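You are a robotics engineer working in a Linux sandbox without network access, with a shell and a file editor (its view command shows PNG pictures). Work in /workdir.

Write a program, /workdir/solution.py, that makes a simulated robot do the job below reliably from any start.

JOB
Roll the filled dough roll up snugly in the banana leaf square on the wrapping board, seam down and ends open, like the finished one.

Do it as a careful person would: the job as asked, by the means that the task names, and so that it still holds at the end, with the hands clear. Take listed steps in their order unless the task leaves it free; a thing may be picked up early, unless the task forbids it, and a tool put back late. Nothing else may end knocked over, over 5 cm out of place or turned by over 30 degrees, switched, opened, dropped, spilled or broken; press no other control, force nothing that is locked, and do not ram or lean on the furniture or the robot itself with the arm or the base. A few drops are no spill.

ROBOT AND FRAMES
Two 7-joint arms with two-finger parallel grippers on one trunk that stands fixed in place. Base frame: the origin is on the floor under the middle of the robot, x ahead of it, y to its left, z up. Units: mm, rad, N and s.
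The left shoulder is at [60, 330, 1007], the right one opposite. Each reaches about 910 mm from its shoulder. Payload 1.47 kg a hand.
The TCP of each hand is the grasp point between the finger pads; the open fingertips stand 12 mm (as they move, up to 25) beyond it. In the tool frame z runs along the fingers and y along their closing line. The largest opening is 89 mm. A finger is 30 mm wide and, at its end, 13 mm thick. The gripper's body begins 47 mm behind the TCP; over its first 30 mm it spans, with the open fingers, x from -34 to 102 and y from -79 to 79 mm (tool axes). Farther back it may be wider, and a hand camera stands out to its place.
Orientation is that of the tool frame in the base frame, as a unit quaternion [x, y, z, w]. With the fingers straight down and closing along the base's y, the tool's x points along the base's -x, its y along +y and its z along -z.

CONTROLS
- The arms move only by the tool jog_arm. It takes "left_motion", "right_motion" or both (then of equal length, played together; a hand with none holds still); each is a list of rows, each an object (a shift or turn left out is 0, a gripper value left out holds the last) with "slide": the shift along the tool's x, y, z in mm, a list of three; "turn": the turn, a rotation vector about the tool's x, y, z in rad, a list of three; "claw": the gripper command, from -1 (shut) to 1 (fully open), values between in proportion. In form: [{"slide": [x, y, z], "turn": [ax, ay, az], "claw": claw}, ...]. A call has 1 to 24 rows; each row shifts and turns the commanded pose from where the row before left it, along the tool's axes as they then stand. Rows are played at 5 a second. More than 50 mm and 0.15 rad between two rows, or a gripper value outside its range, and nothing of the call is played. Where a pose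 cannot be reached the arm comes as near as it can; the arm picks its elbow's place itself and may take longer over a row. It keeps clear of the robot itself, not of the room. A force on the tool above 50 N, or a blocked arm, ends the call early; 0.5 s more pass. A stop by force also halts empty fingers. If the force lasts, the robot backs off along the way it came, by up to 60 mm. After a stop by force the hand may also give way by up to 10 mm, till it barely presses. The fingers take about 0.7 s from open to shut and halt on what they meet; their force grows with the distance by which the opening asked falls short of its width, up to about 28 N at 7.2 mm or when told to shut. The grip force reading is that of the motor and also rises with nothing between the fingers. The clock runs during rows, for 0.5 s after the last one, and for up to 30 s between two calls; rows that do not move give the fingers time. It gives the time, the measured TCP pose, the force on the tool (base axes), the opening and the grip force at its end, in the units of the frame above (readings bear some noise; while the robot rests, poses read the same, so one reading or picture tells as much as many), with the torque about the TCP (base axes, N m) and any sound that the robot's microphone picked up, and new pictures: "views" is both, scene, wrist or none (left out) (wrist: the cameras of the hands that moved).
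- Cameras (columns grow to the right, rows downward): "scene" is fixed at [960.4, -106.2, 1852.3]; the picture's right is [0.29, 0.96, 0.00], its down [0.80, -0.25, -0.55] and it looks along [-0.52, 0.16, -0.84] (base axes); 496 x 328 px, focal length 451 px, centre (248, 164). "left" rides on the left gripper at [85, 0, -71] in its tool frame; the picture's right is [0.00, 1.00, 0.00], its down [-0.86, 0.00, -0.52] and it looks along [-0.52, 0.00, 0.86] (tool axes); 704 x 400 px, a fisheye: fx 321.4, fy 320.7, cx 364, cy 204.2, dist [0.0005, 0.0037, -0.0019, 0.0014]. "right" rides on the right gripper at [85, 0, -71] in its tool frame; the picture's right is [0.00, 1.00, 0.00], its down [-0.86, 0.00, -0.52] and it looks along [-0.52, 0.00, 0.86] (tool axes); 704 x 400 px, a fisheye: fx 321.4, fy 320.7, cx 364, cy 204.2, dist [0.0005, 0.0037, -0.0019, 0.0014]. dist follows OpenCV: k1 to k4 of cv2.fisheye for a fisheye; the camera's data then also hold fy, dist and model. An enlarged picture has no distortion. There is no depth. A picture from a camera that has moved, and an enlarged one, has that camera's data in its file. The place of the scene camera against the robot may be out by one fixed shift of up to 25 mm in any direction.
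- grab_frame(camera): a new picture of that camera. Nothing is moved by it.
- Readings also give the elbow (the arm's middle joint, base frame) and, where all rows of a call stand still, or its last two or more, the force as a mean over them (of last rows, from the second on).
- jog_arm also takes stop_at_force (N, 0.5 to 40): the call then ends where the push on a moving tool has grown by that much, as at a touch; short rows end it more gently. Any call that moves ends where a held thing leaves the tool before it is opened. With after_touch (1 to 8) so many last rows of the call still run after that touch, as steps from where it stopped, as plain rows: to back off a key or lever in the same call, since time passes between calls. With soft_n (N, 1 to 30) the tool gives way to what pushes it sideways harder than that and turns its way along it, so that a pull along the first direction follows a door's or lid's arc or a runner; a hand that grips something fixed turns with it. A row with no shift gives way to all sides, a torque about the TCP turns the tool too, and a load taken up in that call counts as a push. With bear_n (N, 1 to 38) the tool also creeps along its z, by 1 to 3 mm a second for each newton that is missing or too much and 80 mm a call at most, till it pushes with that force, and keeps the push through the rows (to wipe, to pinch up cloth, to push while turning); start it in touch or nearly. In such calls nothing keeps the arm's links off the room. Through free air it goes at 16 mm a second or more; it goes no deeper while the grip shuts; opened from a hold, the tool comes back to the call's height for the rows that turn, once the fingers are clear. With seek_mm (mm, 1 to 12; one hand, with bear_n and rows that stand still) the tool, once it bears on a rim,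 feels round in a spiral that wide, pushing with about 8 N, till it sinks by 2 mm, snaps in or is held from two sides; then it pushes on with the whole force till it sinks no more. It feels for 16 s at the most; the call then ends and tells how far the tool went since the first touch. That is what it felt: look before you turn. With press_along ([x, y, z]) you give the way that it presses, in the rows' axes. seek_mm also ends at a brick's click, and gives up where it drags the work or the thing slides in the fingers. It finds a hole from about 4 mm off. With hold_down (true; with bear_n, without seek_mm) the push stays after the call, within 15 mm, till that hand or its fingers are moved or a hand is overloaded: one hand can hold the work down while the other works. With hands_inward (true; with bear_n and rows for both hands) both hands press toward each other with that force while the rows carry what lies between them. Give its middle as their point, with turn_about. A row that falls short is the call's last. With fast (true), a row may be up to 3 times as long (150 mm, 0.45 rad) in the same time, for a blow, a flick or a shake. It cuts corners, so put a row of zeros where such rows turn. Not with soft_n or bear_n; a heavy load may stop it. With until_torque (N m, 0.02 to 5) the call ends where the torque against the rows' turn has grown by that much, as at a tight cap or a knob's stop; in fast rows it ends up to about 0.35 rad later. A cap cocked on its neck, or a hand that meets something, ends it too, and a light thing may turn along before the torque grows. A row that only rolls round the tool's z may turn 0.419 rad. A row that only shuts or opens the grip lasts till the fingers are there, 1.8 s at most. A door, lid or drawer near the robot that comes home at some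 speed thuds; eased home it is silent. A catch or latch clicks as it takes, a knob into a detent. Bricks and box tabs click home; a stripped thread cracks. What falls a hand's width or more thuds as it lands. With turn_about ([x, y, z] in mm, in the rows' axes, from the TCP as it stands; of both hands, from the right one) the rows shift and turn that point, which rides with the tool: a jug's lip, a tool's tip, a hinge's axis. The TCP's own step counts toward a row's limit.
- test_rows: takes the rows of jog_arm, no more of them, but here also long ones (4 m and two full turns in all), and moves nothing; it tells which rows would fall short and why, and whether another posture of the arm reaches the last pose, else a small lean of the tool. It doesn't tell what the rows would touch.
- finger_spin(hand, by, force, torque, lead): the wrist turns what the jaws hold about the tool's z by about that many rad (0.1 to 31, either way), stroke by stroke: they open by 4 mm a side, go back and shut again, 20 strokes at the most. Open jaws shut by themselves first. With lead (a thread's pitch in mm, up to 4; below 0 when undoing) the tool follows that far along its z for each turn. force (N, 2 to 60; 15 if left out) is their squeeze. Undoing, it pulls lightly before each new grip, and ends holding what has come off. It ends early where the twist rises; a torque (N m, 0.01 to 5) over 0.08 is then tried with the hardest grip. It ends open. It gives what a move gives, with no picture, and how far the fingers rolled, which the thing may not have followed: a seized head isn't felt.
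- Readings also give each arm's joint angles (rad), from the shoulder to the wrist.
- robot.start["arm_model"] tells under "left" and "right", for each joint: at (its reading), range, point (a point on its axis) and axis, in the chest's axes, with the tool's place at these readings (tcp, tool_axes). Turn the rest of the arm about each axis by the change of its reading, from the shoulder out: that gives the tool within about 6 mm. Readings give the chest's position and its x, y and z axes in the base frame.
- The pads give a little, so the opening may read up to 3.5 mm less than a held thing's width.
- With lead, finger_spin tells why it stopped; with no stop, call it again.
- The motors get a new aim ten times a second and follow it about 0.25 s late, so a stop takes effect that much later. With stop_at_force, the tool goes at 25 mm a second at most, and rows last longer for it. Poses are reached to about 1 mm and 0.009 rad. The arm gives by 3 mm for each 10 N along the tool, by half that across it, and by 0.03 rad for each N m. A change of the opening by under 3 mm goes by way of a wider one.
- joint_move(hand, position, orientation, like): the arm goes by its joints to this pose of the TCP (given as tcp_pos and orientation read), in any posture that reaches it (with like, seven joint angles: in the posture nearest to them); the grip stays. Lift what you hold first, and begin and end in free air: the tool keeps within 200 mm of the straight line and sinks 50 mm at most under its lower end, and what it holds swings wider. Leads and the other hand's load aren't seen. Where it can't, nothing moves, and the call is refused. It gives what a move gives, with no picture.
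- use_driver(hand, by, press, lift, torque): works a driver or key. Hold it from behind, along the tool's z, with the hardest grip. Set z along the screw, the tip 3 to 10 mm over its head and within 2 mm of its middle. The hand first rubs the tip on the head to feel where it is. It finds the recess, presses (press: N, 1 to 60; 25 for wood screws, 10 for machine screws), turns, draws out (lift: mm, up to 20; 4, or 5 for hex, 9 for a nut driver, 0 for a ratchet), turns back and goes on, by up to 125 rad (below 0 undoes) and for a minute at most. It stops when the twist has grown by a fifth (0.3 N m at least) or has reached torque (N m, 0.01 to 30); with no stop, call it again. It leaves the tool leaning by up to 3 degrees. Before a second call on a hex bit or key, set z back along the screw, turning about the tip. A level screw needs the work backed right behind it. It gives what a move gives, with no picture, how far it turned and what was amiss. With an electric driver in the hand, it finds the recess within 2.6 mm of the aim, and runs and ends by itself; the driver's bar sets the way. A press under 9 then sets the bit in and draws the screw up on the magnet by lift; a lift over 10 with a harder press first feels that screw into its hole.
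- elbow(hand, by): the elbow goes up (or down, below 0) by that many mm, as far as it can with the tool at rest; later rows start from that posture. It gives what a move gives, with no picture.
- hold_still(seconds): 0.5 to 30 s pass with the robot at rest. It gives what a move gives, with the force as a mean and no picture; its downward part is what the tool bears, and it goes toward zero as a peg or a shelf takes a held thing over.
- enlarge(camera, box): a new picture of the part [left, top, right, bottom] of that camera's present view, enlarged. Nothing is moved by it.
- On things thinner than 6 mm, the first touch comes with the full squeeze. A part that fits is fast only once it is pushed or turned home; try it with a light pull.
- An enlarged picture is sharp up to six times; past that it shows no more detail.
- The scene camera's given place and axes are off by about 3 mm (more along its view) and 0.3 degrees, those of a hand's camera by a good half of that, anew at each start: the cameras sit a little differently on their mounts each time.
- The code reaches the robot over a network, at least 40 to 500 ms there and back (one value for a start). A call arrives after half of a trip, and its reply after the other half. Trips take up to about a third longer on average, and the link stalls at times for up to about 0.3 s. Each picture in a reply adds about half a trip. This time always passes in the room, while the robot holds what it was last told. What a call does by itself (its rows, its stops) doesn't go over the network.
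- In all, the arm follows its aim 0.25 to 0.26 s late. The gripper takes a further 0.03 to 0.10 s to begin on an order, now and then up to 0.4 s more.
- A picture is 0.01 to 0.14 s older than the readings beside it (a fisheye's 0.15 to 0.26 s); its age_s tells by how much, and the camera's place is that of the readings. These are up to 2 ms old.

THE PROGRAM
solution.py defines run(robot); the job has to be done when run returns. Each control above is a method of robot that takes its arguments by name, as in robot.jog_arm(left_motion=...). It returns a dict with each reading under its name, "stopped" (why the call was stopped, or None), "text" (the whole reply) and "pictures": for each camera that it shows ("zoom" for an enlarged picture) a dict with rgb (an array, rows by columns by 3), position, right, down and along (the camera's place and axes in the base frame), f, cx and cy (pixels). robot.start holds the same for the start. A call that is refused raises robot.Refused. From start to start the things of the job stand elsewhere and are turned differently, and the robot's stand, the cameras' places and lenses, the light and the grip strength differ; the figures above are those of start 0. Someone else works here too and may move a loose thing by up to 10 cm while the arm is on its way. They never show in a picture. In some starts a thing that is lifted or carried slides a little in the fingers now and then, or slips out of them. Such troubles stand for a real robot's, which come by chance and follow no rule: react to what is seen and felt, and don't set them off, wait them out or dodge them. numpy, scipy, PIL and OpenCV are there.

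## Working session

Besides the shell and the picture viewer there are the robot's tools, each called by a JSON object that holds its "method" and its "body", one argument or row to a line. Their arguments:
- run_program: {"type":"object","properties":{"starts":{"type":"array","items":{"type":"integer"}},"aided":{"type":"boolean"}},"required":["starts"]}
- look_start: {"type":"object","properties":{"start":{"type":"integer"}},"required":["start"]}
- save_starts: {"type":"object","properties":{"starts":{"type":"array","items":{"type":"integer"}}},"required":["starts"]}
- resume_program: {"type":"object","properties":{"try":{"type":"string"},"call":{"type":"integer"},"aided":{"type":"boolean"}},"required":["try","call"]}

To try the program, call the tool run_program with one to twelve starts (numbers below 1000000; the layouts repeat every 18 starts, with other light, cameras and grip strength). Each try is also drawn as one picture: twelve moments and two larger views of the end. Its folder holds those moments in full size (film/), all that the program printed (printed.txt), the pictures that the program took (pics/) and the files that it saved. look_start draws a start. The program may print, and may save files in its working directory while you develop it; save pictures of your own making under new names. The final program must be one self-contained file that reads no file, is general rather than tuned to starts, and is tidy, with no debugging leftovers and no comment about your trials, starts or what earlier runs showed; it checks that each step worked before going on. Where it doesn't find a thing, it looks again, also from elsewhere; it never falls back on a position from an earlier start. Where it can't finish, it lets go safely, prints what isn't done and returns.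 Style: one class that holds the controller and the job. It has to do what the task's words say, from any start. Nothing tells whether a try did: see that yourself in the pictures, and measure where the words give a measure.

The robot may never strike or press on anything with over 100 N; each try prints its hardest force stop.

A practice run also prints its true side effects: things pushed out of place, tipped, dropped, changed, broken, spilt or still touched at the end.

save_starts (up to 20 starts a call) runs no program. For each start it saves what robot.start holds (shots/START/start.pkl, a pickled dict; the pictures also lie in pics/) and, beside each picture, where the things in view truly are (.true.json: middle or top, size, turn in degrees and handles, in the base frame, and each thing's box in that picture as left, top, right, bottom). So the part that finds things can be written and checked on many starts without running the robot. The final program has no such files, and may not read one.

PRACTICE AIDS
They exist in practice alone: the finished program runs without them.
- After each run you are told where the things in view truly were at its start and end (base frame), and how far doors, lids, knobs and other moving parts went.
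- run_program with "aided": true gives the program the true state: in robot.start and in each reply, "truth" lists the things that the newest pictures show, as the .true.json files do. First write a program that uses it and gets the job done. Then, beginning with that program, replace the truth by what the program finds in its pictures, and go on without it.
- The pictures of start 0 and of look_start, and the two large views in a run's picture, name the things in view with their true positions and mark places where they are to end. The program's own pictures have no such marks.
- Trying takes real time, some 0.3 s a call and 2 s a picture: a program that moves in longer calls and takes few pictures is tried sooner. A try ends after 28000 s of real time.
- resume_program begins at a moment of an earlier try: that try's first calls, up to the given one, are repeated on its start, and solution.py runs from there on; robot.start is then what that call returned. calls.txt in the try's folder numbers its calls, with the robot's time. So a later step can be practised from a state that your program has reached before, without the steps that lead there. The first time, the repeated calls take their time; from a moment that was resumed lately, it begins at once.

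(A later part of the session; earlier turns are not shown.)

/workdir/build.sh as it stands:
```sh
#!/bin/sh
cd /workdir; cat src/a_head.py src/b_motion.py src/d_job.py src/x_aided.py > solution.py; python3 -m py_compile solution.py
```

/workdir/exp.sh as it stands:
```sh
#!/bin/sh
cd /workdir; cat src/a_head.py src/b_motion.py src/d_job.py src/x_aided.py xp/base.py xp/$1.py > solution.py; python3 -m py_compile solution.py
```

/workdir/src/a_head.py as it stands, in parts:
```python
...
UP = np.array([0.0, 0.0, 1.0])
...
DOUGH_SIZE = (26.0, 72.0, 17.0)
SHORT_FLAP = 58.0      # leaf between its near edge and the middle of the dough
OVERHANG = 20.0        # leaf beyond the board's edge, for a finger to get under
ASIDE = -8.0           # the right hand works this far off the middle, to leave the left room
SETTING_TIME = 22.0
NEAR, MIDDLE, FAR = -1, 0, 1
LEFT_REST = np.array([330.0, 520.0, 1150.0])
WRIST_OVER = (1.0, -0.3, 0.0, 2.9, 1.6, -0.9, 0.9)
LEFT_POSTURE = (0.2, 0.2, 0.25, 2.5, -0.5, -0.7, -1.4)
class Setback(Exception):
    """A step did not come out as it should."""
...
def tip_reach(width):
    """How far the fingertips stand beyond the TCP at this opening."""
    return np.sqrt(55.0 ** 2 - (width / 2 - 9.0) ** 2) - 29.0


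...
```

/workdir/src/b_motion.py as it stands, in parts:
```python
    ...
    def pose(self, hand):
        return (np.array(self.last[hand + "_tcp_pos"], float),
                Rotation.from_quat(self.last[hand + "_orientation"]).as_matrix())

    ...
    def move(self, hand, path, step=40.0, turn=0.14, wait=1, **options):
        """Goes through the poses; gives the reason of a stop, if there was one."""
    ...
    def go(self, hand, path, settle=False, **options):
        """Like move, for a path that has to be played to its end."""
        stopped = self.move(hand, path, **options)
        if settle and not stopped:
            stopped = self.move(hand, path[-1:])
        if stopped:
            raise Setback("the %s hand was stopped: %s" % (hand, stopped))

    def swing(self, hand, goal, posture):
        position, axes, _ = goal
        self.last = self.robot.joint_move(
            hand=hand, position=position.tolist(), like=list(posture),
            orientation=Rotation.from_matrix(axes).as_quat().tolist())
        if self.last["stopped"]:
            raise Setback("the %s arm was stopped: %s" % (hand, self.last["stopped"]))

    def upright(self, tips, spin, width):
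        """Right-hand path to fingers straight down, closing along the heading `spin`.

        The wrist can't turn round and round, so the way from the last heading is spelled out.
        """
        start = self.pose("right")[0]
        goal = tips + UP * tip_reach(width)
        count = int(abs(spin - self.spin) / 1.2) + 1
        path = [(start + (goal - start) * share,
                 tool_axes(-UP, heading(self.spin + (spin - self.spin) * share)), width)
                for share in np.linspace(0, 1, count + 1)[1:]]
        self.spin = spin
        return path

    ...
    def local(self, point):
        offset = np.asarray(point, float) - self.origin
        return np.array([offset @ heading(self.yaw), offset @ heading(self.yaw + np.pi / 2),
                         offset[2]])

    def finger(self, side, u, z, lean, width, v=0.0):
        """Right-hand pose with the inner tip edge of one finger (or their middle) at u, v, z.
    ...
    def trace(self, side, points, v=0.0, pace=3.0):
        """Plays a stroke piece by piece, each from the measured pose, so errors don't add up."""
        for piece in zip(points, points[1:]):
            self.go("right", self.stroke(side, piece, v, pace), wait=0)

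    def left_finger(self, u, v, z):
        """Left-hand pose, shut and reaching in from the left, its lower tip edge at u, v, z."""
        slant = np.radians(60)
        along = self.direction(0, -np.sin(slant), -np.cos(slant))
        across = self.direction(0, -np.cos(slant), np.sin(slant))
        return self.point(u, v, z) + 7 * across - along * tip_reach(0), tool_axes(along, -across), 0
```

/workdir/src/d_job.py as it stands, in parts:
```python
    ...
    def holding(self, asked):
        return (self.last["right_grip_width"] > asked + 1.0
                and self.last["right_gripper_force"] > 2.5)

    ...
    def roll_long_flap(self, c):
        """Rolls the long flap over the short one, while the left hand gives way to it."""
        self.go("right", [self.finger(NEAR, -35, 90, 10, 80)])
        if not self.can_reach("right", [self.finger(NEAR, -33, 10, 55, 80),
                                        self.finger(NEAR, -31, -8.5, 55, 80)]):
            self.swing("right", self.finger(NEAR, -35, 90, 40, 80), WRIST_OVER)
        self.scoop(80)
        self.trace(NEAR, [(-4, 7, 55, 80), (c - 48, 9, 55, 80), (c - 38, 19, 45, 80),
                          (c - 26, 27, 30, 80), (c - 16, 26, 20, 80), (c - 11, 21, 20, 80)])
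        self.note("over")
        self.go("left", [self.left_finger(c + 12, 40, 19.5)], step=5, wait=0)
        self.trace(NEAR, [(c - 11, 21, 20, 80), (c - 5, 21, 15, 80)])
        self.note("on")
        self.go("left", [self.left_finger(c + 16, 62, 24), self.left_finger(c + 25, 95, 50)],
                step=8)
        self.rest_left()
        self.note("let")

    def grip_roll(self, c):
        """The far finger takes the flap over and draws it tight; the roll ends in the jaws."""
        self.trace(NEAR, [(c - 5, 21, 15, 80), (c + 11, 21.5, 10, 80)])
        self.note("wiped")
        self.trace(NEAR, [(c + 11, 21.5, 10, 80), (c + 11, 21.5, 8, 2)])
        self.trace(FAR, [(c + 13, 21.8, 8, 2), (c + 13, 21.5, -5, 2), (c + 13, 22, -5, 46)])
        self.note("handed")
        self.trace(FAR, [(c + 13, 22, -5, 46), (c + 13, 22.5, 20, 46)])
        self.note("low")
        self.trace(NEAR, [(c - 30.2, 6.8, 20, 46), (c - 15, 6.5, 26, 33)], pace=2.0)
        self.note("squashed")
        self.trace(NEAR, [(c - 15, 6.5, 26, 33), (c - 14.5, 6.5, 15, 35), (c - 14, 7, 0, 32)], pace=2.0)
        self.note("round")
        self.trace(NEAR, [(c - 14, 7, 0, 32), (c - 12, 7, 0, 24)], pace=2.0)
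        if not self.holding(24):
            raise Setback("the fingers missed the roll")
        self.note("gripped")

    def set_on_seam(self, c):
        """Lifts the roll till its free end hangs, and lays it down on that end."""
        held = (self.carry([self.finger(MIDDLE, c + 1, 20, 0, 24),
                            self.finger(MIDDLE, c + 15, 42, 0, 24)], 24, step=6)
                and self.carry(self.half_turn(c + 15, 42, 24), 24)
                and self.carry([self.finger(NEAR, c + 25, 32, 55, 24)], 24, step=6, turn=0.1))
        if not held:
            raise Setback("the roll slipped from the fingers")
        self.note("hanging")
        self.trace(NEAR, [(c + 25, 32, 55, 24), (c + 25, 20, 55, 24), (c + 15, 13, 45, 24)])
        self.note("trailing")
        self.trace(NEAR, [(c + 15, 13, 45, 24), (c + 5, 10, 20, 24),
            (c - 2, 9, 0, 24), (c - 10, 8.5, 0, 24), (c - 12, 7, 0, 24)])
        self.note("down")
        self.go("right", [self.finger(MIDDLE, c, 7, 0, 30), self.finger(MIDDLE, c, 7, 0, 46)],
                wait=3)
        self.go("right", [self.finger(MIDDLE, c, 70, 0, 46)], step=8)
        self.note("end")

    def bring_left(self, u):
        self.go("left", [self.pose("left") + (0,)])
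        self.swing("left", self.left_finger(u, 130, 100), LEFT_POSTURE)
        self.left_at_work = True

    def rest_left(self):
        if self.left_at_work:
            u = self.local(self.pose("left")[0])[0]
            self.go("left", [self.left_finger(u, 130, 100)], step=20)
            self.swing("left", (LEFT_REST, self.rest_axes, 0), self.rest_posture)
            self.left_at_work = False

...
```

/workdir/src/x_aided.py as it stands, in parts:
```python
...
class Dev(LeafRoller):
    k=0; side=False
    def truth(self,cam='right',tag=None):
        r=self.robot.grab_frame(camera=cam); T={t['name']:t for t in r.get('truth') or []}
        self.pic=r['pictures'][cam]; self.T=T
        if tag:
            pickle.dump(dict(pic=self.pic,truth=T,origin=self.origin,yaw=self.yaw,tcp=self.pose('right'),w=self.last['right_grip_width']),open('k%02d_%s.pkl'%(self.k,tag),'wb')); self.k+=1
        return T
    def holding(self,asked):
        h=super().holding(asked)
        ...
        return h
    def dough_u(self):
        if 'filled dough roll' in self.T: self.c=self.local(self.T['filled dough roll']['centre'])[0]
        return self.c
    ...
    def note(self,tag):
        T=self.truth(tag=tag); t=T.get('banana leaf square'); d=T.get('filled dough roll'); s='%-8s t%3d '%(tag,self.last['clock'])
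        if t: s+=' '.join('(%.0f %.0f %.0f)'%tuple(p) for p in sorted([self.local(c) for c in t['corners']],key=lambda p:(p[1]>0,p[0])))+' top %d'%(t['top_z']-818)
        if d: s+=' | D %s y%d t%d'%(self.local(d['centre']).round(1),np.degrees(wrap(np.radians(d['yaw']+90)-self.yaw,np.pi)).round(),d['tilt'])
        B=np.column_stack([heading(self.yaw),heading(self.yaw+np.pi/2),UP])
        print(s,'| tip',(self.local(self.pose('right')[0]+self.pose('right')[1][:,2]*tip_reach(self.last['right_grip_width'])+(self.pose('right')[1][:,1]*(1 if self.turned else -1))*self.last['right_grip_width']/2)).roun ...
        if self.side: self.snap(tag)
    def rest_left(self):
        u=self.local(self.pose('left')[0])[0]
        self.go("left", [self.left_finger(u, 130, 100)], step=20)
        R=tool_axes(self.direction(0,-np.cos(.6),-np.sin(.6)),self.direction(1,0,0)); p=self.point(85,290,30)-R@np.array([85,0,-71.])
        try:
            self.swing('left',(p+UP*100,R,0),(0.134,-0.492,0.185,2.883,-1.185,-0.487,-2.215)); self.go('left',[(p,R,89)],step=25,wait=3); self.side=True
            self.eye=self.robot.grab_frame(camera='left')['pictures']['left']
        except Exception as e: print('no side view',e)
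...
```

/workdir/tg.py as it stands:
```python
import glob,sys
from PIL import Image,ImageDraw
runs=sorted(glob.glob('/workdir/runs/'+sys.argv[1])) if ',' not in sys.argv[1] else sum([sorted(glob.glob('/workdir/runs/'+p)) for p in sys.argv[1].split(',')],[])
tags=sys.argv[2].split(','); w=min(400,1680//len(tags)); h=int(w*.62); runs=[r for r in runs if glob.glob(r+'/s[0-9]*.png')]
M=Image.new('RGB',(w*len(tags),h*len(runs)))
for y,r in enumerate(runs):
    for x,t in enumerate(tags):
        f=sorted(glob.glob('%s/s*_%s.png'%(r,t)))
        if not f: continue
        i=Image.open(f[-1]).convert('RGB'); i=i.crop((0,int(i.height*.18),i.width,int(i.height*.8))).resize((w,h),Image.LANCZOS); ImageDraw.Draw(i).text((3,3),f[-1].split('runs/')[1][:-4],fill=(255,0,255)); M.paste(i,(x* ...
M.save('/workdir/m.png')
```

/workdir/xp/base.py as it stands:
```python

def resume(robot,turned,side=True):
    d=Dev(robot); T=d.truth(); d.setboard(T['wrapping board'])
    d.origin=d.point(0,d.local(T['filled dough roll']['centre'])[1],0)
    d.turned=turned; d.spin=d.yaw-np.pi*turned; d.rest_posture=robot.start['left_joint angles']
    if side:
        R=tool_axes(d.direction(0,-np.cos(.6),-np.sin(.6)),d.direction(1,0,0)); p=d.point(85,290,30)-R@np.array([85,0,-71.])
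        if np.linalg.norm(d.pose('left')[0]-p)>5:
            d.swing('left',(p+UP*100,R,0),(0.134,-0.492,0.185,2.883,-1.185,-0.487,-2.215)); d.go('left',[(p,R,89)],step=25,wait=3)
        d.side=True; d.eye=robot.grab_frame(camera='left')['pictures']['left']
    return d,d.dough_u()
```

View /workdir/m.png

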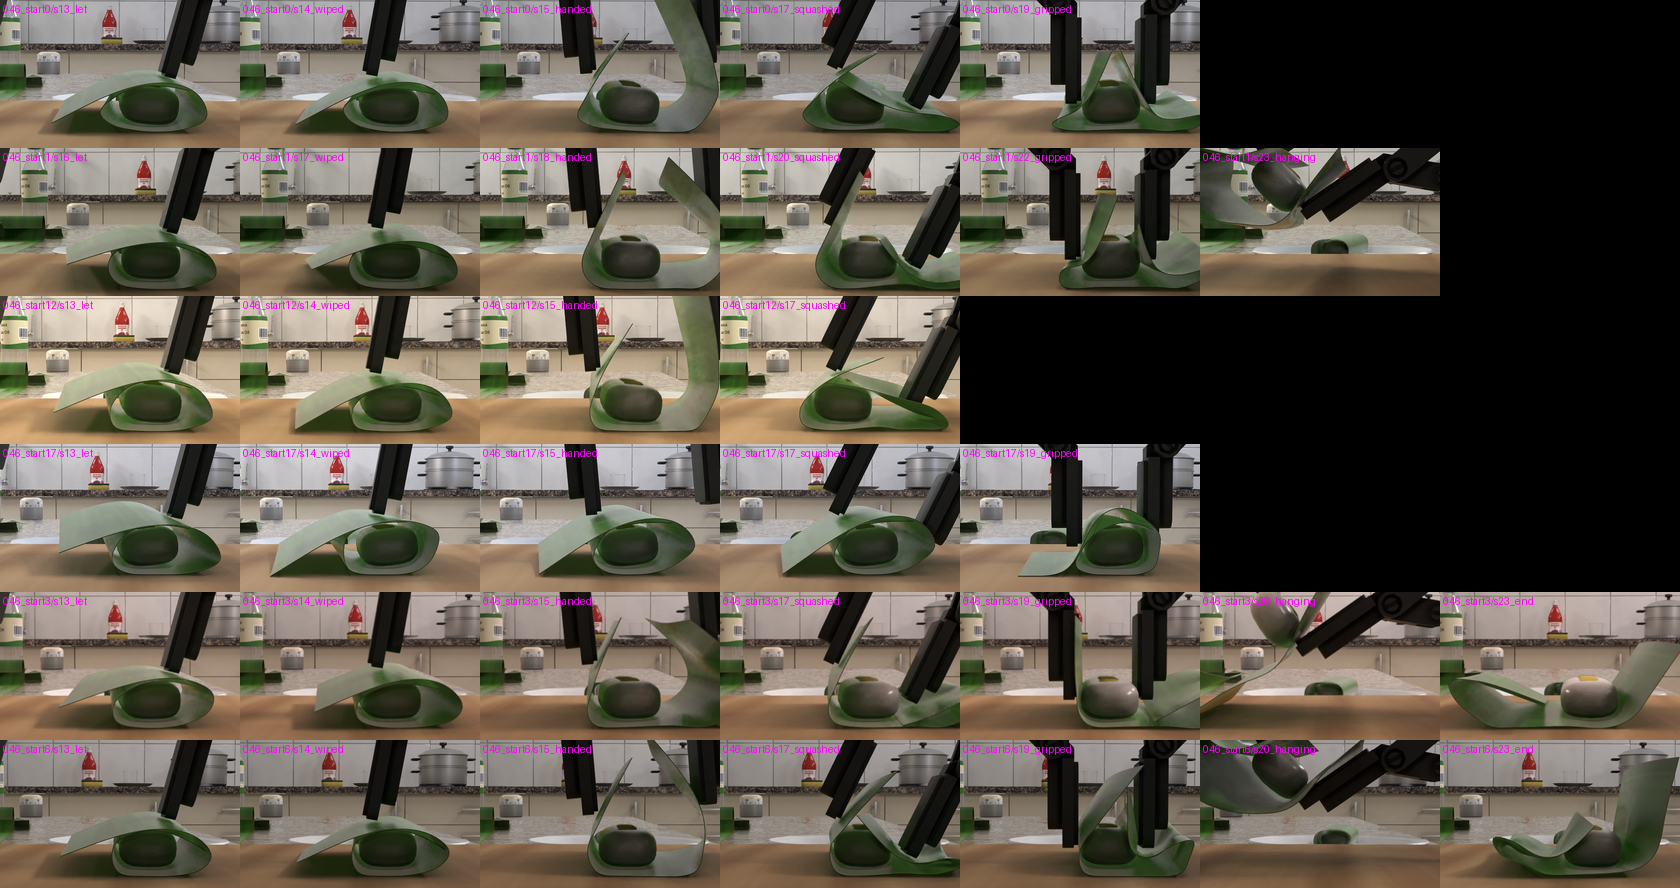

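```bash
cd /workdir; python3 - <<'E'
def sub(a,b):
    global s
    assert s.count(a)==1,a
    s=s.replace(a,b)
s=open('src/d_job.py').read()
a=s.index('    def grip_roll'); b=s.index('    def set_on_seam')
s=s[:a]+'''    def grip_roll(self, c):
        """The far finger takes the flap over and draws it tight; the roll ends in the jaws."""
        self.trace(NEAR, [(c - 5, 21, 15, 80), (c - 4, 23, 30, 50), (c - 4, 23, 30, 3),
                          (c - 4, 21, 0, 3)])
        self.trace(FAR, [(c - 1, 21, 0, 3), (c - 1, 22, -6, 3)])
        self.move("right", [self.finger(FAR, c - 1, 14, -6, 3)], step=0.6, wait=0, stop_at_force=1.2)
        self.note("pinned")
        z = self.local(self.pose("right")[0])[2] - tip_reach(3)
        self.trace(FAR, [(c - 1, z, -6, 3), (c - 1, z, -6, 36)])
        self.note("handed")
        self.trace(FAR, [(c - 1, z, -6, 36), (c + 2, 21, 0, 38), (c + 3, 21, 22, 38)])
        self.note("low")
        self.trace(NEAR, [(c - 32.2, 6.8, 22, 38), (c - 14.5, 6.5, 33, 27)], pace=2.0)
        self.note("squashed")
        self.trace(NEAR, [(c - 14.5, 6.5, 33, 27), (c - 14, 6.5, 27, 30), (c - 14, 6.5, 18, 33),
                          (c - 14, 6.5, 9, 32), (c - 14, 6.5, 0, 31)], pace=2.0)
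        self.note("round")
        self.trace(NEAR, [(c - 14, 6.5, 0, 31), (c - 11.5, 6.5, 0, 23)], pace=2.0)
        if not self.holding(23):
            raise Setback("the fingers missed the roll")
        self.note("gripped")

'''+s[b:]
a=s.index('    def set_on_seam'); b=s.index('    def bring_left')
s=s[:a]+s[a:b].replace(', 24)',', 23)').replace('], 24,','], 23,')+s[b:]
sub('''        self.swing("left", self.left_finger(u, 130, 100), LEFT_POSTURE)
''','''        self.swing("left", [self.left_finger(u, v, z) for v, z in LEFT_WAYS], LEFT_POSTURE)
        self.go("left", [self.left_finger(u, 130, 100)], step=25, wait=0)
''')
sub('''(LEFT_REST, self.rest_axes, 0), self.rest''','''[(LEFT_REST, self.rest_axes, 0)], self.rest''')
sub('''self.swing("right", self.finger(NEAR, -35, 90, 40, 80), WRIST_OVER)''','''self.swing("right", [self.finger(NEAR, -35, 90, 40, 80)], WRIST_OVER)''')
open('src/d_job.py','w').write(s)
s=open('src/a_head.py').read()
sub("SHORT_FLAP = 58.0","SHORT_FLAP = 56.0")
sub("SETTING_TIME = 22.0\n","")
sub("WRIST_OVER =","LEFT_WAYS = ((130, 100), (170, 140), (220, 200), (280, 160), (150, 220))\nWRIST_OVER =")
open('src/a_head.py','w').write(s)
s=open('src/b_motion.py').read()
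a=s.index('    def swing'); b=s.index('    def upright')
s=s[:a]+'''    def swing(self, hand, goals, posture):
        """Changes the arm's posture, going by its joints to the first goal it finds a way to."""
        for position, axes, _ in goals:
            try:
                self.last = self.robot.joint_move(
                    hand=hand, position=position.tolist(), like=list(posture),
                    orientation=Rotation.from_matrix(axes).as_quat().tolist())
            except self.robot.Refused:
                continue
            if self.last["stopped"]:
                raise Setback("the %s arm was stopped: %s" % (hand, self.last["stopped"]))
            return
        raise Setback("the %s arm found no way" % hand)

'''+s[b:]
sub('''        if settle and not stopped:
''','''        if stopped == "out of reach" or settle and not stopped:
''')
open('src/b_motion.py','w').write(s)
s=open('src/x_aided.py').read()
sub("self.swing('left',(p+UP*100,R,0),","self.swing('left',[(p+UP*100,R,0)],")
sub("    def dough_u(self):",'''    def move(self,hand,path,**k):
        r=super().move(hand,path,**k)
        if r=='out of reach': print('   REACH',hand,(self.pose(hand)[0]-path[-1][0]).round(),self.last[hand+'_joint angles'],self.last['text'][:300])
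        return r
    def dough_u(self):''')
sub("""        print(s,'| tip'""","""        if tag in self.quiet: s=None
        if s: print(s,'| tip'""")
sub("k=0; side=False","k=0; side=False; quiet=('clamped','turned','over','on','trailing','round','low')")
open('src/x_aided.py','w').write(s)
s=open('xp/base.py').read()
sub("d.swing('left',(p+UP*100,R,0),","d.swing('left',[(p+UP*100,R,0)],")
open('xp/base.py','w').write(s)
E
./build.sh; sed -n '/def set_on_seam/,/def bring_left/p' solution.py
```

```text
    def set_on_seam(self, c):
        """Lifts the roll till its free end hangs, and lays it down on that end."""
        held = (self.carry([self.finger(MIDDLE, c + 1, 20, 0, 23),
                            self.finger(MIDDLE, c + 15, 42, 0, 23)], 23, step=6)
                and self.carry(self.half_turn(c + 15, 42, 23), 23)
                and self.carry([self.finger(NEAR, c + 25, 32, 55, 23)], 23, step=6, turn=0.1))
        if not held:
            raise Setback("the roll slipped from the fingers")
        self.note("hanging")
        self.trace(NEAR, [(c + 25, 32, 55, 23), (c + 25, 20, 55, 23), (c + 15, 13, 45, 23)])
        self.note("trailing")
        self.trace(NEAR, [(c + 15, 13, 45, 23), (c + 5, 10, 20, 23),
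            (c - 2, 9, 0, 23), (c - 10, 8.5, 0, 23), (c - 12, 7, 0, 23)])
        self.note("down")
        self.go("right", [self.finger(MIDDLE, c, 7, 0, 30), self.finger(MIDDLE, c, 7, 0, 46)],
                wait=3)
        self.go("right", [self.finger(MIDDLE, c, 70, 0, 46)], step=8)
        self.note("end")

    def bring_left(self, u):
```

{"method": "run_program", "body": {
  "starts": [0,1,3,6,7,10,12],
  "aided": true
}}

```text
start 0: the program ran to its end; ended at 288 s after 191 calls; force stops 0; side effects: none; picture: runs/047_start0/film.png
truly, at the start (base frame, mm): banana leaf square middle [597.0, 21.0, 818.0]; filled dough roll middle [439.0, 258.0, 813.0], turned -118.0 degrees; blue saucer middle [428.0, 241.0, 808.0], turned 124.0 degrees; starch tub lid middle [658.0, 233.0, 897.0], turned 135.0 degrees; starch tub middle [658.0, 233.0, 850.0], turned 135.0 degrees; steel mixing bowl middle [580.0, 438.0, 845.0], turned 135.0 degrees; wrapping board middle [599.0, 23.0, 809.0], turned -45.0 degrees; bean tub lid middle [753.0, 350.0, 897.0], turned 135.0 degrees
truly, at the end (base frame, mm): banana leaf square middle [583.0, 1.0, 824.0]; filled dough roll middle [598.0, -6.0, 827.0], turned -43.0 degrees; wrapping board middle [599.0, 23.0, 809.0], turned -45.0 degrees; blue saucer middle [429.0, 241.0, 808.0], turned 124.0 degrees; starch tub lid middle [658.0, 233.0, 897.0], turned 135.0 degrees; starch tub middle [658.0, 233.0, 850.0], turned 135.0 degrees; finished leaf roll middle [746.0, -166.0, 815.0], turned -53.0 degrees; white saucer middle [746.0, -166.0, 808.0], turned 135.0 degrees; steel mixing bowl middle [580.0, 438.0, 845.0], turned 135.0 degrees; bean tub lid middle [753.0, 350.0, 897.0], turned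 135.0 degrees; bean tub middle [753.0, 350.0, 850.0], turned 135.0 degrees
   REACH right [  2.  -5. -17.] [1.192, 1.007, -0.436, 0.859, 0.363, 1.342, -0.211] clock: 20.1
left_tcp_pos: [331.1, 520.6, 1149.3]
left_orientation: [0.0, 1.0, 0.0, 0.0]
left_ft_force: [0.6, -1.1, -0.4]
left_moment: [0.01, 0.01, 0.01]
left_grip_width: 89.0
left_gripper_force: 0.0
left_joint angles: [0.941, -0.96, -0.761, 1.881, -0.66, 1.97, -2.995]
left_elbow: [-37.6, 527.7, 1207
   hold? False 22 22.6 0.0 None t 20.1
The dough is not in the hand; looking for it again.
survey leaf [17.  -0.4  0. ] 0.4 dough [75.2  1.4  9. ] 0
survey leaf [16.  -0.7  0. ] 1.2 dough [70.3 -0.7  9. ] 3
   hold? False 22 22.2 0.0 stopped in row 4 (right hand): the held thing left the tool; the commanded pose is now the measured one t 84.6
The dough is not in the hand; looking for it again.
survey leaf [15.8 -1.4  0. ] 1.4 dough [68.1 -1.4  9. ] 4
survey leaf [16.1 -1.4  0. ] 1.4 dough [71.  0.  9.] 1
survey leaf [-19.8  -2.1   0. ] -0.1 dough [34.9 -2.1  9. ] 0
opened   t163 (-20 -57 -1) (97 -59 45) (-17 58 -1) (96 55 48) top 48 | D [73.1  1.4  9. ] y1 t6 | tip [21.5 -1.3  6. ] w 70.2 Fz 0.3 0.5
kept     t185 (3 -83 0) (94 -61 14) (-22 30 -1) (86 54 5) top 26 | D [74.5  1.4  9. ] y2 t3 | tip [-0.2 -8.2 59.6] w 70.2 Fz -0.1 3.2
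let      t220 (-5 -17 0) (78 -97 0) (154 -17 12) (74 70 37) top 48 | D [80.2 17.   9. ] y8 t6 | tip [68.3 -0.5 21.2] w 80.1 Fz -0.2 0.1
pinned   t232 (-5 -17 0) (78 -97 0) (166 -3 39) (83 76 35) top 39 | D [80.2 17.   9. ] y8 t5 | tip [69.5 -0.6 17.2] w 2.5 Fz 1.0 0.1
handed   t235 (-5 -17 0) (79 -96 0) (167 -2 38) (83 76 35) top 38 | D [79.4 17.7  9. ] y9 t2 | tip [35.8  0.3 20.3] w 36.3 Fz 2.5 -1.6
squashed t244 (-5 -17 0) (79 -96 0) (166 -3 39) (83 76 35) top 39 | D [80.2 17.   9. ] y8 t2 | tip [59.1 -0.6  7.3] w 26.6 Fz -0.2 0.1
gripped  t255 (42 -91 0) (147 -16 39) (-24 4 0) (80 78 35) top 39 | D [71.  19.1  9. ] y1 t5 | tip [58.  -0.   3.4] w 25.7 Fz 0.4 0.6
hanging  t270 (43 -91 0) (149 -15 37) (-24 4 0) (81 78 34) top 37 | D [100.7 -17.7  46. ] y1 t60 | tip [97.3  0.2 32.4] w 25.7 Fz -0.3 0.7
down     t282 (43 -91 0) (149 -15 37) (-24 4 0) (81 78 34) top 37 | D [ 73.1 -18.4  12. ] y1 t6 | tip [60.2  0.4  7.7] w 25.7 Fz -0.2 -0.4
end      t287 (43 -91 0) (147 -15 38) (-24 4 0) (81 78 34) top 38 | D [ 73.8 -17.7   9. ] y2 t1 | tip [50.6 -2.  70.3] w 45.8 Fz 0.2 0.4

start 1: the program ran to its end; ended at 222 s after 133 calls; force stops 0; side effects: none; picture: runs/047_start1/film.png
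truly, at the start (base frame, mm): banana leaf square middle [646.0, 17.0, 818.0]; filled dough roll middle [462.0, 147.0, 813.0], turned 34.0 degrees; blue saucer middle [463.0, 186.0, 808.0], turned 139.0 degrees; wrapping board middle [648.0, 19.0, 809.0], turned -41.0 degrees; starch tub lid middle [728.0, 233.0, 897.0], turned 135.0 degrees; steel mixing bowl middle [651.0, 438.0, 845.0], turned 135.0 degrees; starch tub middle [728.0, 233.0, 850.0], turned 135.0 degrees; finished leaf roll middle [817.0, -166.0, 815.0], turned -53.0 degrees; white saucer middle [817.0, -166.0, 808.0], turned 135.0 degrees
truly, at the end (base frame, mm): banana leaf square middle [630.0, 0.0, 829.0]; filled dough roll middle [632.0, -1.0, 827.0], turned 138.0 degrees; blue saucer middle [463.0, 184.0, 808.0], turned 138.0 degrees; wrapping board middle [648.0, 19.0, 809.0], turned -41.0 degrees; starch tub lid middle [728.0, 233.0, 897.0], turned 135.0 degrees; starch tub middle [728.0, 233.0, 850.0], turned 135.0 degrees; finished leaf roll middle [817.0, -166.0, 815.0], turned -53.0 degrees; white saucer middle [817.0, -166.0, 808.0], turned 135.0 degrees; steel mixing bowl middle [651.0, 438.0, 845.0], turned 135.0 degrees; bean tub lid middle [824.0, 350.0, 897.0], turned 135.0 degrees; bean tub middle [824.0, 350.0, 850.0], turned 135.0 degrees
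survey leaf [16.8  0.2  0. ] -0.2 dough [73.  -0.6  9. ] 0
survey leaf [-20.3   0.3   0. ] -0.6 dough [36.1 -0.8  9. ] 0
opened   t 92 (-22 -58 -1) (94 -62 46) (-19 57 -1) (94 52 49) top 49 | D [71.6  0.4  9. ] y1 t9 | tip [19.9  0.1  4.7] w 70.5 Fz 0.1 0.5
kept     t114 (-22 -58 -1) (85 -61 12) (-19 57 -1) (87 54 3) top 34 | D [71.6  0.4  9. ] y1 t9 | tip [-3.4 -7.3 59.9] w 70.5 Fz 0.3 1.0
let      t150 (53 -59 12) (115 -56 14) (51 55 4) (110 59 9) top 25 | D [72.2 -0.4  9. ] y1 t8 | tip [66.5  0.4 21.4] w 80.4 Fz 0.1 0.8
pinned   t162 (49 -60 7) (111 -58 11) (50 56 9) (107 57 9) top 20 | D [73.   0.3  9. ] y1 t6 | tip [68.   0.8 18.4] w 3.0 Fz 1.4 -0.5
handed   t166 (47 -60 6) (109 -59 12) (48 54 9) (107 56 11) top 19 | D [71.5 -1.1  9. ] y1 t8 | tip [33.8 -0.1 21.9] w 35.6 Fz 0.5 0.7
squashed t175 (57 -59 9) (116 -57 9) (56 56 4) (114 57 7) top 23 | D [78.   0.6  9. ] y2 t8 | tip [57.2 -0.5  5.8] w 26.5 Fz -0.6 0.0
gripped  t186 (51 -58 7) (106 -58 0) (53 56 10) (107 57 0) top 23 | D [71.7  1.8  9. ] y0 t7 | tip [58.5 -0.2  6.4] w 26.1 Fz 0.9 -0.2
hanging  t202 (94 -59 35) (120 -52 57) (84 56 39) (112 61 45) top 67 | D [102.1   0.4  43. ] y1 t44 | tip [95.7  0.5 31.2] w 26.1 Fz -0.4 0.1
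down     t214 (60 -59 8) (101 -48 19) (50 57 10) (85 61 10) top 24 | D [70.8 -0.3  9. ] y1 t1 | tip [58.1  0.2  8.6] w 25.6 Fz 3.3 0.0
end      t220 (55 -59 10) (96 -52 14) (50 59 12) (85 61 9) top 23 | D [69.4 -0.2  9. ] y-1 t8 | tip [48.1  0.2 70.1] w 46.2 Fz 0.5 0.0

start 3: the program ran to its end; ended at 199 s after 132 calls; force stops 0; side effects: none; picture: runs/047_start3/film.png
truly, at the start (base frame, mm): banana leaf square middle [662.0, -61.0, 818.0]; filled dough roll middle [514.0, 119.0, 813.0], turned 112.0 degrees; blue saucer middle [489.0, 130.0, 808.0], turned 115.0 degrees; wrapping board middle [664.0, -59.0, 809.0], turned -44.0 degrees; starch tub lid middle [728.0, 163.0, 897.0], turned 135.0 degrees
truly, at the end (base frame, mm): banana leaf square middle [644.0, -74.0, 830.0]; filled dough roll middle [645.0, -72.0, 827.0], turned 136.0 degrees; blue saucer middle [489.0, 130.0, 808.0], turned 115.0 degrees; wrapping board middle [664.0, -59.0, 809.0], turned -44.0 degrees; starch tub lid middle [728.0, 163.0, 897.0], turned 135.0 degrees; starch tub middle [728.0, 163.0, 850.0], turned 135.0 degrees; finished leaf roll middle [817.0, -237.0, 815.0], turned -53.0 degrees; white saucer middle [817.0, -237.0, 808.0], turned 135.0 degrees; bean tub lid middle [824.0, 279.0, 897.0], turned 135.0 degrees; bean tub middle [824.0, 279.0, 850.0], turned 135.0 degrees
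survey leaf [17.2 -0.1  0. ] 0.1 dough [72.4  0.4  9. ] 0
survey leaf [-19.2   0.2   0. ] 0.1 dough [35.6  1.   9. ] 1
opened   t 82 (-23 -49 -1) (93 -60 46) (-13 66 0) (92 55 27) top 52 | D [72.4  0.8  9. ] y1 t3 | tip [19.6 -0.6  6.6] w 70.0 Fz -1.0 -0.2
kept     t102 (-23 -48 -1) (86 -59 9) (-13 66 0) (88 56 8) top 30 | D [72.4  0.8  9. ] y1 t3 | tip [-1.7 -9.5 61.6] w 70.0 Fz 0.2 -0.5
let      t135 (54 -55 14) (114 -48 9) (52 60 6) (104 66 9) top 24 | D [72.4  0.8  9. ] y1 t3 | tip [67.3  0.6 22.2] w 79.9 Fz 0.4 -0.4
pinned   t146 (47 -55 5) (108 -54 9) (51 59 5) (104 62 9) top 18 | D [72.4  0.8  9. ] y0 t2 | tip [69.1  0.6 17.6] w 2.8 Fz 0.7 0.0
handed   t149 (44 -56 9) (103 -54 5) (48 59 6) (100 61 8) top 21 | D [68.9  0.1  9. ] y-1 t4 | tip [36.6  0.5 23. ] w 36.3 Fz 0.1 -0.3
squashed t157 (54 -58 16) (112 -54 1) (54 57 10) (108 60 4) top 25 | D [74.5 -1.4  9. ] y0 t2 | tip [58.8 -1.7  5.8] w 24.6 Fz -0.1 0.2
gripped  t167 (54 -59 7) (98 -57 0) (54 55 11) (101 56 0) top 29 | D [73.  -2.8 10. ] y0 t6 | tip [59.3  0.3  6.6] w 27.0 Fz 1.0 0.2
hanging  t181 (92 -60 44) (118 -52 58) (77 54 38) (107 60 45) top 64 | D [101.4   1.   43. ] y2 t33 | tip [95.4 -1.6 30.7] w 26.5 Fz -0.1 -0.4
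down     t192 (61 -59 8) (96 -51 6) (47 58 12) (82 61 13) top 27 | D [71.7  2.9 10. ] y0 t9 | tip [58.1  0.1  8.5] w 26.7 Fz 1.7 -0.1
end      t198 (60 -58 10) (95 -51 5) (48 59 13) (83 61 10) top 27 | D [72.5  3.6  9. ] y0 t11 | tip [50.   0.3 69.3] w 45.8 Fz -0.1 0.1

start 6: the program ran to its end; ended at 262 s after 194 calls; force stops 0; side effects: leaf square is still touched; picture: runs/047_start6/film.png
truly, at the start (base frame, mm): banana leaf square middle [628.0, -74.0, 818.0]; filled dough roll middle [356.0, 176.0, 808.0], turned -162.0 degrees; blue saucer middle [435.0, 74.0, 808.0], turned 135.0 degrees; wrapping board middle [630.0, -72.0, 809.0], turned -47.0 degrees; starch tub lid middle [693.0, 127.0, 897.0], turned 135.0 degrees; steel mixing bowl middle [615.0, 332.0, 845.0], turned 135.0 degrees; starch tub middle [693.0, 127.0, 850.0], turned 135.0 degrees; finished leaf roll middle [781.0, -272.0, 815.0], turned -53.0 degrees; white saucer middle [781.0, -272.0, 808.0], turned 135.0 degrees
truly, at the end (base frame, mm): banana leaf square middle [630.0, -70.0, 834.0]; filled dough roll middle [634.0, -68.0, 831.0], turned -47.0 degrees; wrapping board middle [630.0, -72.0, 809.0], turned -47.0 degrees; blue saucer middle [435.0, 74.0, 808.0], turned 135.0 degrees; starch tub lid middle [693.0, 127.0, 897.0], turned 135.0 degrees; starch tub middle [693.0, 127.0, 850.0], turned 135.0 degrees; finished leaf roll middle [781.0, -272.0, 815.0], turned -53.0 degrees; white saucer middle [781.0, -272.0, 808.0], turned 135.0 degrees; steel mixing bowl middle [615.0, 332.0, 845.0], turned 135.0 degrees; bean tub lid middle [788.0, 244.0, 897.0], turned 135.0 degrees; bean tub middle [788.0, 244.0, 850.0], turned 135.0 degrees
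survey leaf [16.8 -0.3  0. ] 0.1 dough [70.9  0.6  9. ] 1
survey leaf [16.3 -0.3  0. ] 0.2 dough [73.8 -0.7  9. ] 0
survey leaf [16.3 -0.3  0. ] 0.2 dough [73.8 -0.7  9. ] 1
survey leaf [16.1 -0.3  0. ] 0.4 dough [70.2 -0.2  9. ] 1
survey leaf [16.1 -0.3  0. ] 0.4 dough [71.7 -0.1  9. ] 0
survey leaf [-20.7   2.    0. ] -0.7 dough [34.8  1.4  9. ] -1
opened   t158 (-21 -56 -1) (96 -59 44) (-18 59 -1) (96 55 40) top 46 | D [73.   1.3  9. ] y1 t9 | tip [21.6  0.4  5.6] w 69.4 Fz -0.3 -0.5
kept     t178 (-21 -56 -1) (87 -58 10) (-18 59 -1) (88 56 11) top 27 | D [73.   1.3  9. ] y1 t9 | tip [-0.5 -8.3 60.7] w 69.4 Fz 0.4 0.9
let      t210 (52 -58 9) (112 -60 6) (52 56 9) (113 56 2) top 21 | D [73.   1.3  9. ] y2 t8 | tip [68.6  0.  20.3] w 79.5 Fz -0.7 0.6
pinned   t221 (51 -57 8) (112 -56 7) (50 57 6) (109 59 4) top 19 | D [73.7  2.1  9. ] y2 t5 | tip [69.6  0.7 17.9] w 3.1 Fz 0.1 0.0
handed   t224 (49 -58 7) (111 -57 7) (49 56 5) (109 57 4) top 18 | D [73.   1.3  9. ] y1 t1 | tip [35.2 -0.3 21.2] w 36.3 Fz 0.3 -0.1
squashed t232 (55 -58 16) (114 -57 0) (54 57 14) (113 57 0) top 24 | D [74.4  1.4  9. ] y2 t8 | tip [58.7 -0.5  5.8] w 26.4 Fz 0.1 0.3
gripped  t240 (60 -59 9) (116 -58 0) (61 56 9) (116 57 0) top 26 | D [73.8 -0.8  9. ] y0 t9 | tip [60.9  0.6  7.1] w 26.2 Fz 0.0 -0.3
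hanging  t255 (96 -59 34) (117 -60 10) (80 55 38) (108 61 43) top 66 | D [103.5  -1.1  41. ] y-1 t67 | tip [96.7  0.1 30. ] w 25.6 Fz 0.3 -0.6
SETBACK the right hand was stopped: stopped in row 1 (right hand): the held thing left the tool; the commanded pose is now the measured one
fail     t261 (80 -54 34) (113 -57 5) (73 57 24) (114 56 0) top 41 | D [100.7  -1.2  13. ] y0 t111 | tip [88.9  0.8 14.3] w 23.3 Fz 0.4 0.2

start 7: the program ran to its end; ended at 8 s after 6 calls; force stops 0; side effects: none; picture: runs/047_start7/film.png
truly, at the start (base frame, mm): banana leaf square middle [615.0, -92.0, 818.0]; filled dough roll middle [498.0, 108.0, 813.0], turned 114.0 degrees; blue saucer middle [455.0, 86.0, 808.0], turned 137.0 degrees; starch tub lid middle [693.0, 127.0, 897.0], turned 135.0 degrees; steel mixing bowl middle [615.0, 332.0, 845.0], turned 135.0 degrees; wrapping board middle [617.0, -90.0, 809.0], turned -42.0 degrees; starch tub middle [693.0, 127.0, 850.0], turned 135.0 degrees; bean tub lid middle [788.0, 244.0, 897.0], turned 135.0 degrees; bean tub middle [788.0, 244.0, 850.0], turned 135.0 degrees
truly, at the end (base frame, mm): banana leaf square middle [615.0, -92.0, 818.0]; filled dough roll middle [498.0, 108.0, 813.0], turned 114.0 degrees; blue saucer middle [455.0, 86.0, 808.0], turned 137.0 degrees; starch tub lid middle [693.0, 127.0, 897.0], turned 135.0 degrees; starch tub middle [693.0, 127.0, 850.0], turned 135.0 degrees; wrapping board middle [617.0, -90.0, 809.0], turned -42.0 degrees; steel mixing bowl middle [615.0, 332.0, 845.0], turned 135.0 degrees; bean tub lid middle [788.0, 244.0, 897.0], turned 135.0 degrees; bean tub middle [788.0, 244.0, 850.0], turned 135.0 degrees
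   REACH right [  7. -20.   3.] [3.063, -1.159, -1.628, 1.408, -1.155, 1.585, -1.091] clock: 7.3
left_tcp_pos: [329.8, 521.5, 1149.8]
left_orientation: [0.0, 1.0, 0.0, 0.0]
left_ft_force: [-0.4, -0.6, 0.5]
left_moment: [-0.03, -0.02, 0.02]
left_grip_width: 88.6
left_gripper_force: 0.1
left_joint angles: [0.838, -0.89, -0.756, 1.892, -0.602, 1.915, -3.068]
left_elbow: [-47.3, 506.4, 1
   REACH right [  8. -19.   3.] [3.067, -1.157, -1.632, 1.401, -1.154, 1.585, -1.094] clock: 8.1
left_tcp_pos: [329.9, 521.4, 1149.9]
left_orientation: [0.0, 1.0, 0.0, 0.0]
left_ft_force: [0.0, -0.2, 0.0]
left_moment: [-0.01, 0.01, 0.0]
left_grip_width: 88.6
left_gripper_force: 0.1
left_joint angles: [0.838, -0.89, -0.756, 1.892, -0.602, 1.915, -3.068]
left_elbow: [-47.3, 506.4, 1221
SETBACK the right hand was stopped: out of reach
fail     t  8 (18 -58 0) (168 -57 0) (17 58 0) (167 58 0) top 0 | D [162.5 220.9  -5. ] y-24 t3 | tip [118.8 202.1  73.2] w 69.7 Fz 0.4 0.0

start 10: the program ran to its end; ended at 187 s after 133 calls; force stops 0; side effects: none; picture: runs/047_start10/film.png
truly, at the start (base frame, mm): banana leaf square middle [435.0, -150.0, 818.0]; filled dough roll middle [384.0, 150.0, 813.0], turned 57.0 degrees; wrapping board middle [438.0, -150.0, 809.0], turned -106.0 degrees; blue saucer middle [406.0, 137.0, 808.0], turned 89.0 degrees; finished leaf roll middle [410.0, -395.0, 815.0], turned -98.0 degrees; starch tub lid middle [630.0, -50.0, 897.0], turned 90.0 degrees; white saucer middle [410.0, -395.0, 808.0], turned 90.0 degrees; starch tub middle [630.0, -50.0, 850.0], turned 90.0 degrees
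truly, at the end (base frame, mm): banana leaf square middle [411.0, -142.0, 830.0]; filled dough roll middle [417.0, -143.0, 827.0], turned 74.0 degrees; wrapping board middle [438.0, -150.0, 809.0], turned -106.0 degrees; blue saucer middle [406.0, 137.0, 808.0], turned 89.0 degrees; starch tub lid middle [630.0, -50.0, 897.0], turned 90.0 degrees; starch tub middle [630.0, -50.0, 850.0], turned 90.0 degrees; finished leaf roll middle [410.0, -395.0, 815.0], turned -98.0 degrees; white saucer middle [410.0, -395.0, 808.0], turned 90.0 degrees
survey leaf [15.2 -2.6  0. ] 0.9 dough [72.6  1.9  9. ] 1
survey leaf [-20.2  -3.3   0. ] 0.3 dough [37.7  0.2  9. ] 0
opened   t 78 (-18 -60 -1) (96 -56 49) (-21 55 -1) (95 58 47) top 49 | D [72.5 -1.5  9. ] y2 t9 | tip [21.1  2.   6.2] w 69.3 Fz -0.2 0.1
kept     t 98 (-18 -60 -1) (87 -58 6) (-21 55 -1) (87 58 10) top 31 | D [72.5 -1.5  9. ] y2 t9 | tip [ 0.  -8.1 59.9] w 69.3 Fz -0.3 0.2
let      t131 (54 -59 8) (112 -58 16) (49 56 6) (111 57 6) top 25 | D [72.5 -1.5  9. ] y2 t9 | tip [67.2  1.3 20.8] w 79.5 Fz -0.2 0.0
pinned   t141 (50 -59 5) (111 -55 10) (45 56 3) (104 60 8) top 19 | D [72.5 -1.5  9. ] y2 t1 | tip [69.5  0.3 17.9] w 3.4 Fz 1.0 0.3
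handed   t143 (49 -59 4) (108 -56 9) (45 56 2) (102 58 8) top 19 | D [71.5 -1.8  9. ] y2 t1 | tip [35.7 -0.2 21.5] w 35.5 Fz 0.3 -0.1
squashed t150 (55 -58 7) (117 -57 9) (55 56 5) (115 57 9) top 21 | D [77.1 -3.3  9. ] y0 t8 | tip [57.2  0.5  7.5] w 27.2 Fz 0.3 -0.1
gripped  t158 (53 -59 9) (108 -61 0) (53 54 10) (110 54 1) top 21 | D [72.1 -3.7  9. ] y0 t14 | tip [59.2 -2.   5.9] w 26.1 Fz 0.5 -0.8
hanging  t172 (91 -60 8) (122 -55 48) (83 56 35) (106 59 47) top 64 | D [102.    0.7  43. ] y1 t54 | tip [96.1 -0.6 30.7] w 26.1 Fz -0.3 0.7
down     t181 (37 -59 4) (99 -52 12) (33 55 9) (82 60 13) top 23 | D [72.9  0.7  9. ] y1 t1 | tip [60.  -0.1  8. ] w 25.4 Fz 0.2 0.0
end      t186 (40 -62 16) (100 -52 13) (27 52 7) (83 60 9) top 26 | D [72.9  0.7  9. ] y0 t1 | tip [49.  -1.8 71.2] w 45.9 Fz 0.2 0.5

start 12: the program ran to its end; ended at 287 s after 201 calls; force stops 0; side effects: none; picture: runs/047_start12/film.png
truly, at the start (base frame, mm): banana leaf square middle [590.0, -64.0, 818.0]; filled dough roll middle [419.0, 151.0, 813.0], turned -136.0 degrees; steel mixing bowl middle [580.0, 368.0, 845.0], turned 135.0 degrees; starch tub lid middle [658.0, 163.0, 897.0], turned 135.0 degrees; starch tub middle [658.0, 163.0, 850.0], turned 135.0 degrees; blue saucer middle [388.0, 143.0, 808.0], turned 127.0 degrees; bean tub lid middle [753.0, 279.0, 897.0], turned 135.0 degrees; bean tub middle [753.0, 279.0, 850.0], turned 135.0 degrees; soup spoon middle [725.0, 456.0, 809.0], turned 139.0 degrees; wrapping board middle [592.0, -61.0, 809.0], turned -43.0 degrees
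truly, at the end (base frame, mm): banana leaf square middle [572.0, -81.0, 831.0]; filled dough roll middle [575.0, -77.0, 827.0], turned -35.0 degrees; wrapping board middle [592.0, -61.0, 809.0], turned -43.0 degrees; blue saucer middle [388.0, 143.0, 808.0], turned 127.0 degrees; starch tub lid middle [658.0, 163.0, 897.0], turned 135.0 degrees; starch tub middle [658.0, 163.0, 850.0], turned 135.0 degrees; finished leaf roll middle [746.0, -237.0, 815.0], turned -53.0 degrees; white saucer middle [746.0, -237.0, 808.0], turned 135.0 degrees; steel mixing bowl middle [580.0, 368.0, 845.0], turned 135.0 degrees; bean tub lid middle [753.0, 279.0, 897.0], turned 135.0 degrees; bean tub middle [753.0, 279.0, 850.0], turned 135.0 degrees
survey leaf [17.  -0.5  0. ] -0.2 dough [71.   0.8  9. ] 1
survey leaf [17.5 -0.5  0. ] 0.2 dough [75.2 -0.7  9. ] 0
survey leaf [17.5 -0.5  0. ] 0.2 dough [75.2 -0.7  9. ] 0
survey leaf [17.2 -0.1  0. ] 0.2 dough [71.6 -1.3  9. ] 0
survey leaf [17.3  0.6  0. ] -0.8 dough [73.1  0.1  9. ] -1
survey leaf [-20.5   2.3   0. ] -1.1 dough [34.9  1.4  9. ] -1
opened   t166 (-19 -58 -1) (92 -60 47) (-18 57 -1) (91 55 42) top 48 | D [73.8  0.8  9. ] y1 t4 | tip [20.6  0.6  5.7] w 70.0 Fz 0.1 0.8
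kept     t187 (-19 -58 -1) (87 -60 11) (-18 57 -1) (87 55 4) top 33 | D [73.8  0.8  9. ] y1 t4 | tip [ 0.1 -7.6 60.5] w 69.7 Fz -0.7 0.5
let      t220 (53 -59 10) (115 -59 16) (54 56 8) (115 55 6) top 25 | D [73.8  0.8  9. ] y1 t4 | tip [68.9 -0.4 21.3] w 79.6 Fz 0.6 -0.6
pinned   t232 (51 -58 6) (112 -56 9) (50 57 3) (110 58 6) top 19 | D [73.2  1.5  9. ] y1 t2 | tip [70.1  0.5 17.5] w 2.5 Fz 0.2 0.1
handed   t235 (51 -59 7) (112 -58 9) (51 56 4) (110 57 5) top 19 | D [72.4  0.8  9. ] y1 t3 | tip [36.8 -0.4 20.8] w 35.9 Fz -0.2 -0.6
squashed t244 (58 -59 11) (118 -59 5) (59 56 7) (118 56 2) top 22 | D [78.8 -0.1  9. ] y0 t4 | tip [59.  -0.4  5.7] w 27.0 Fz 1.0 -0.3
gripped  t254 (60 -58 13) (119 -57 0) (60 56 9) (117 57 8) top 26 | D [73.8  0.8  9. ] y0 t11 | tip [60.3  0.1  6.6] w 26.8 Fz 0.1 0.3
hanging  t269 (92 -59 7) (126 -53 47) (81 55 40) (108 60 44) top 63 | D [103.5  -1.7  43. ] y0 t51 | tip [97.2  0.6 30.9] w 26.0 Fz 0.5 -0.2
down     t280 (54 -60 5) (97 -54 2) (51 55 5) (82 59 10) top 37 | D [73.8 -2.1  9. ] y0 t12 | tip [60.5 -0.6  8.1] w 26.0 Fz 1.3 0.3
end      t286 (53 -59 9) (98 -50 9) (45 56 7) (75 62 12) top 40 | D [71.7  0.1  9. ] y8 t2 | tip [51.   0.4 70.6] w 46.0 Fz 0.7 0.7
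```

```bash
cd /workdir; python3 tg.py '047*' let,pinned,handed,squashed,gripped,hanging,end
```

```text
(no output)
```

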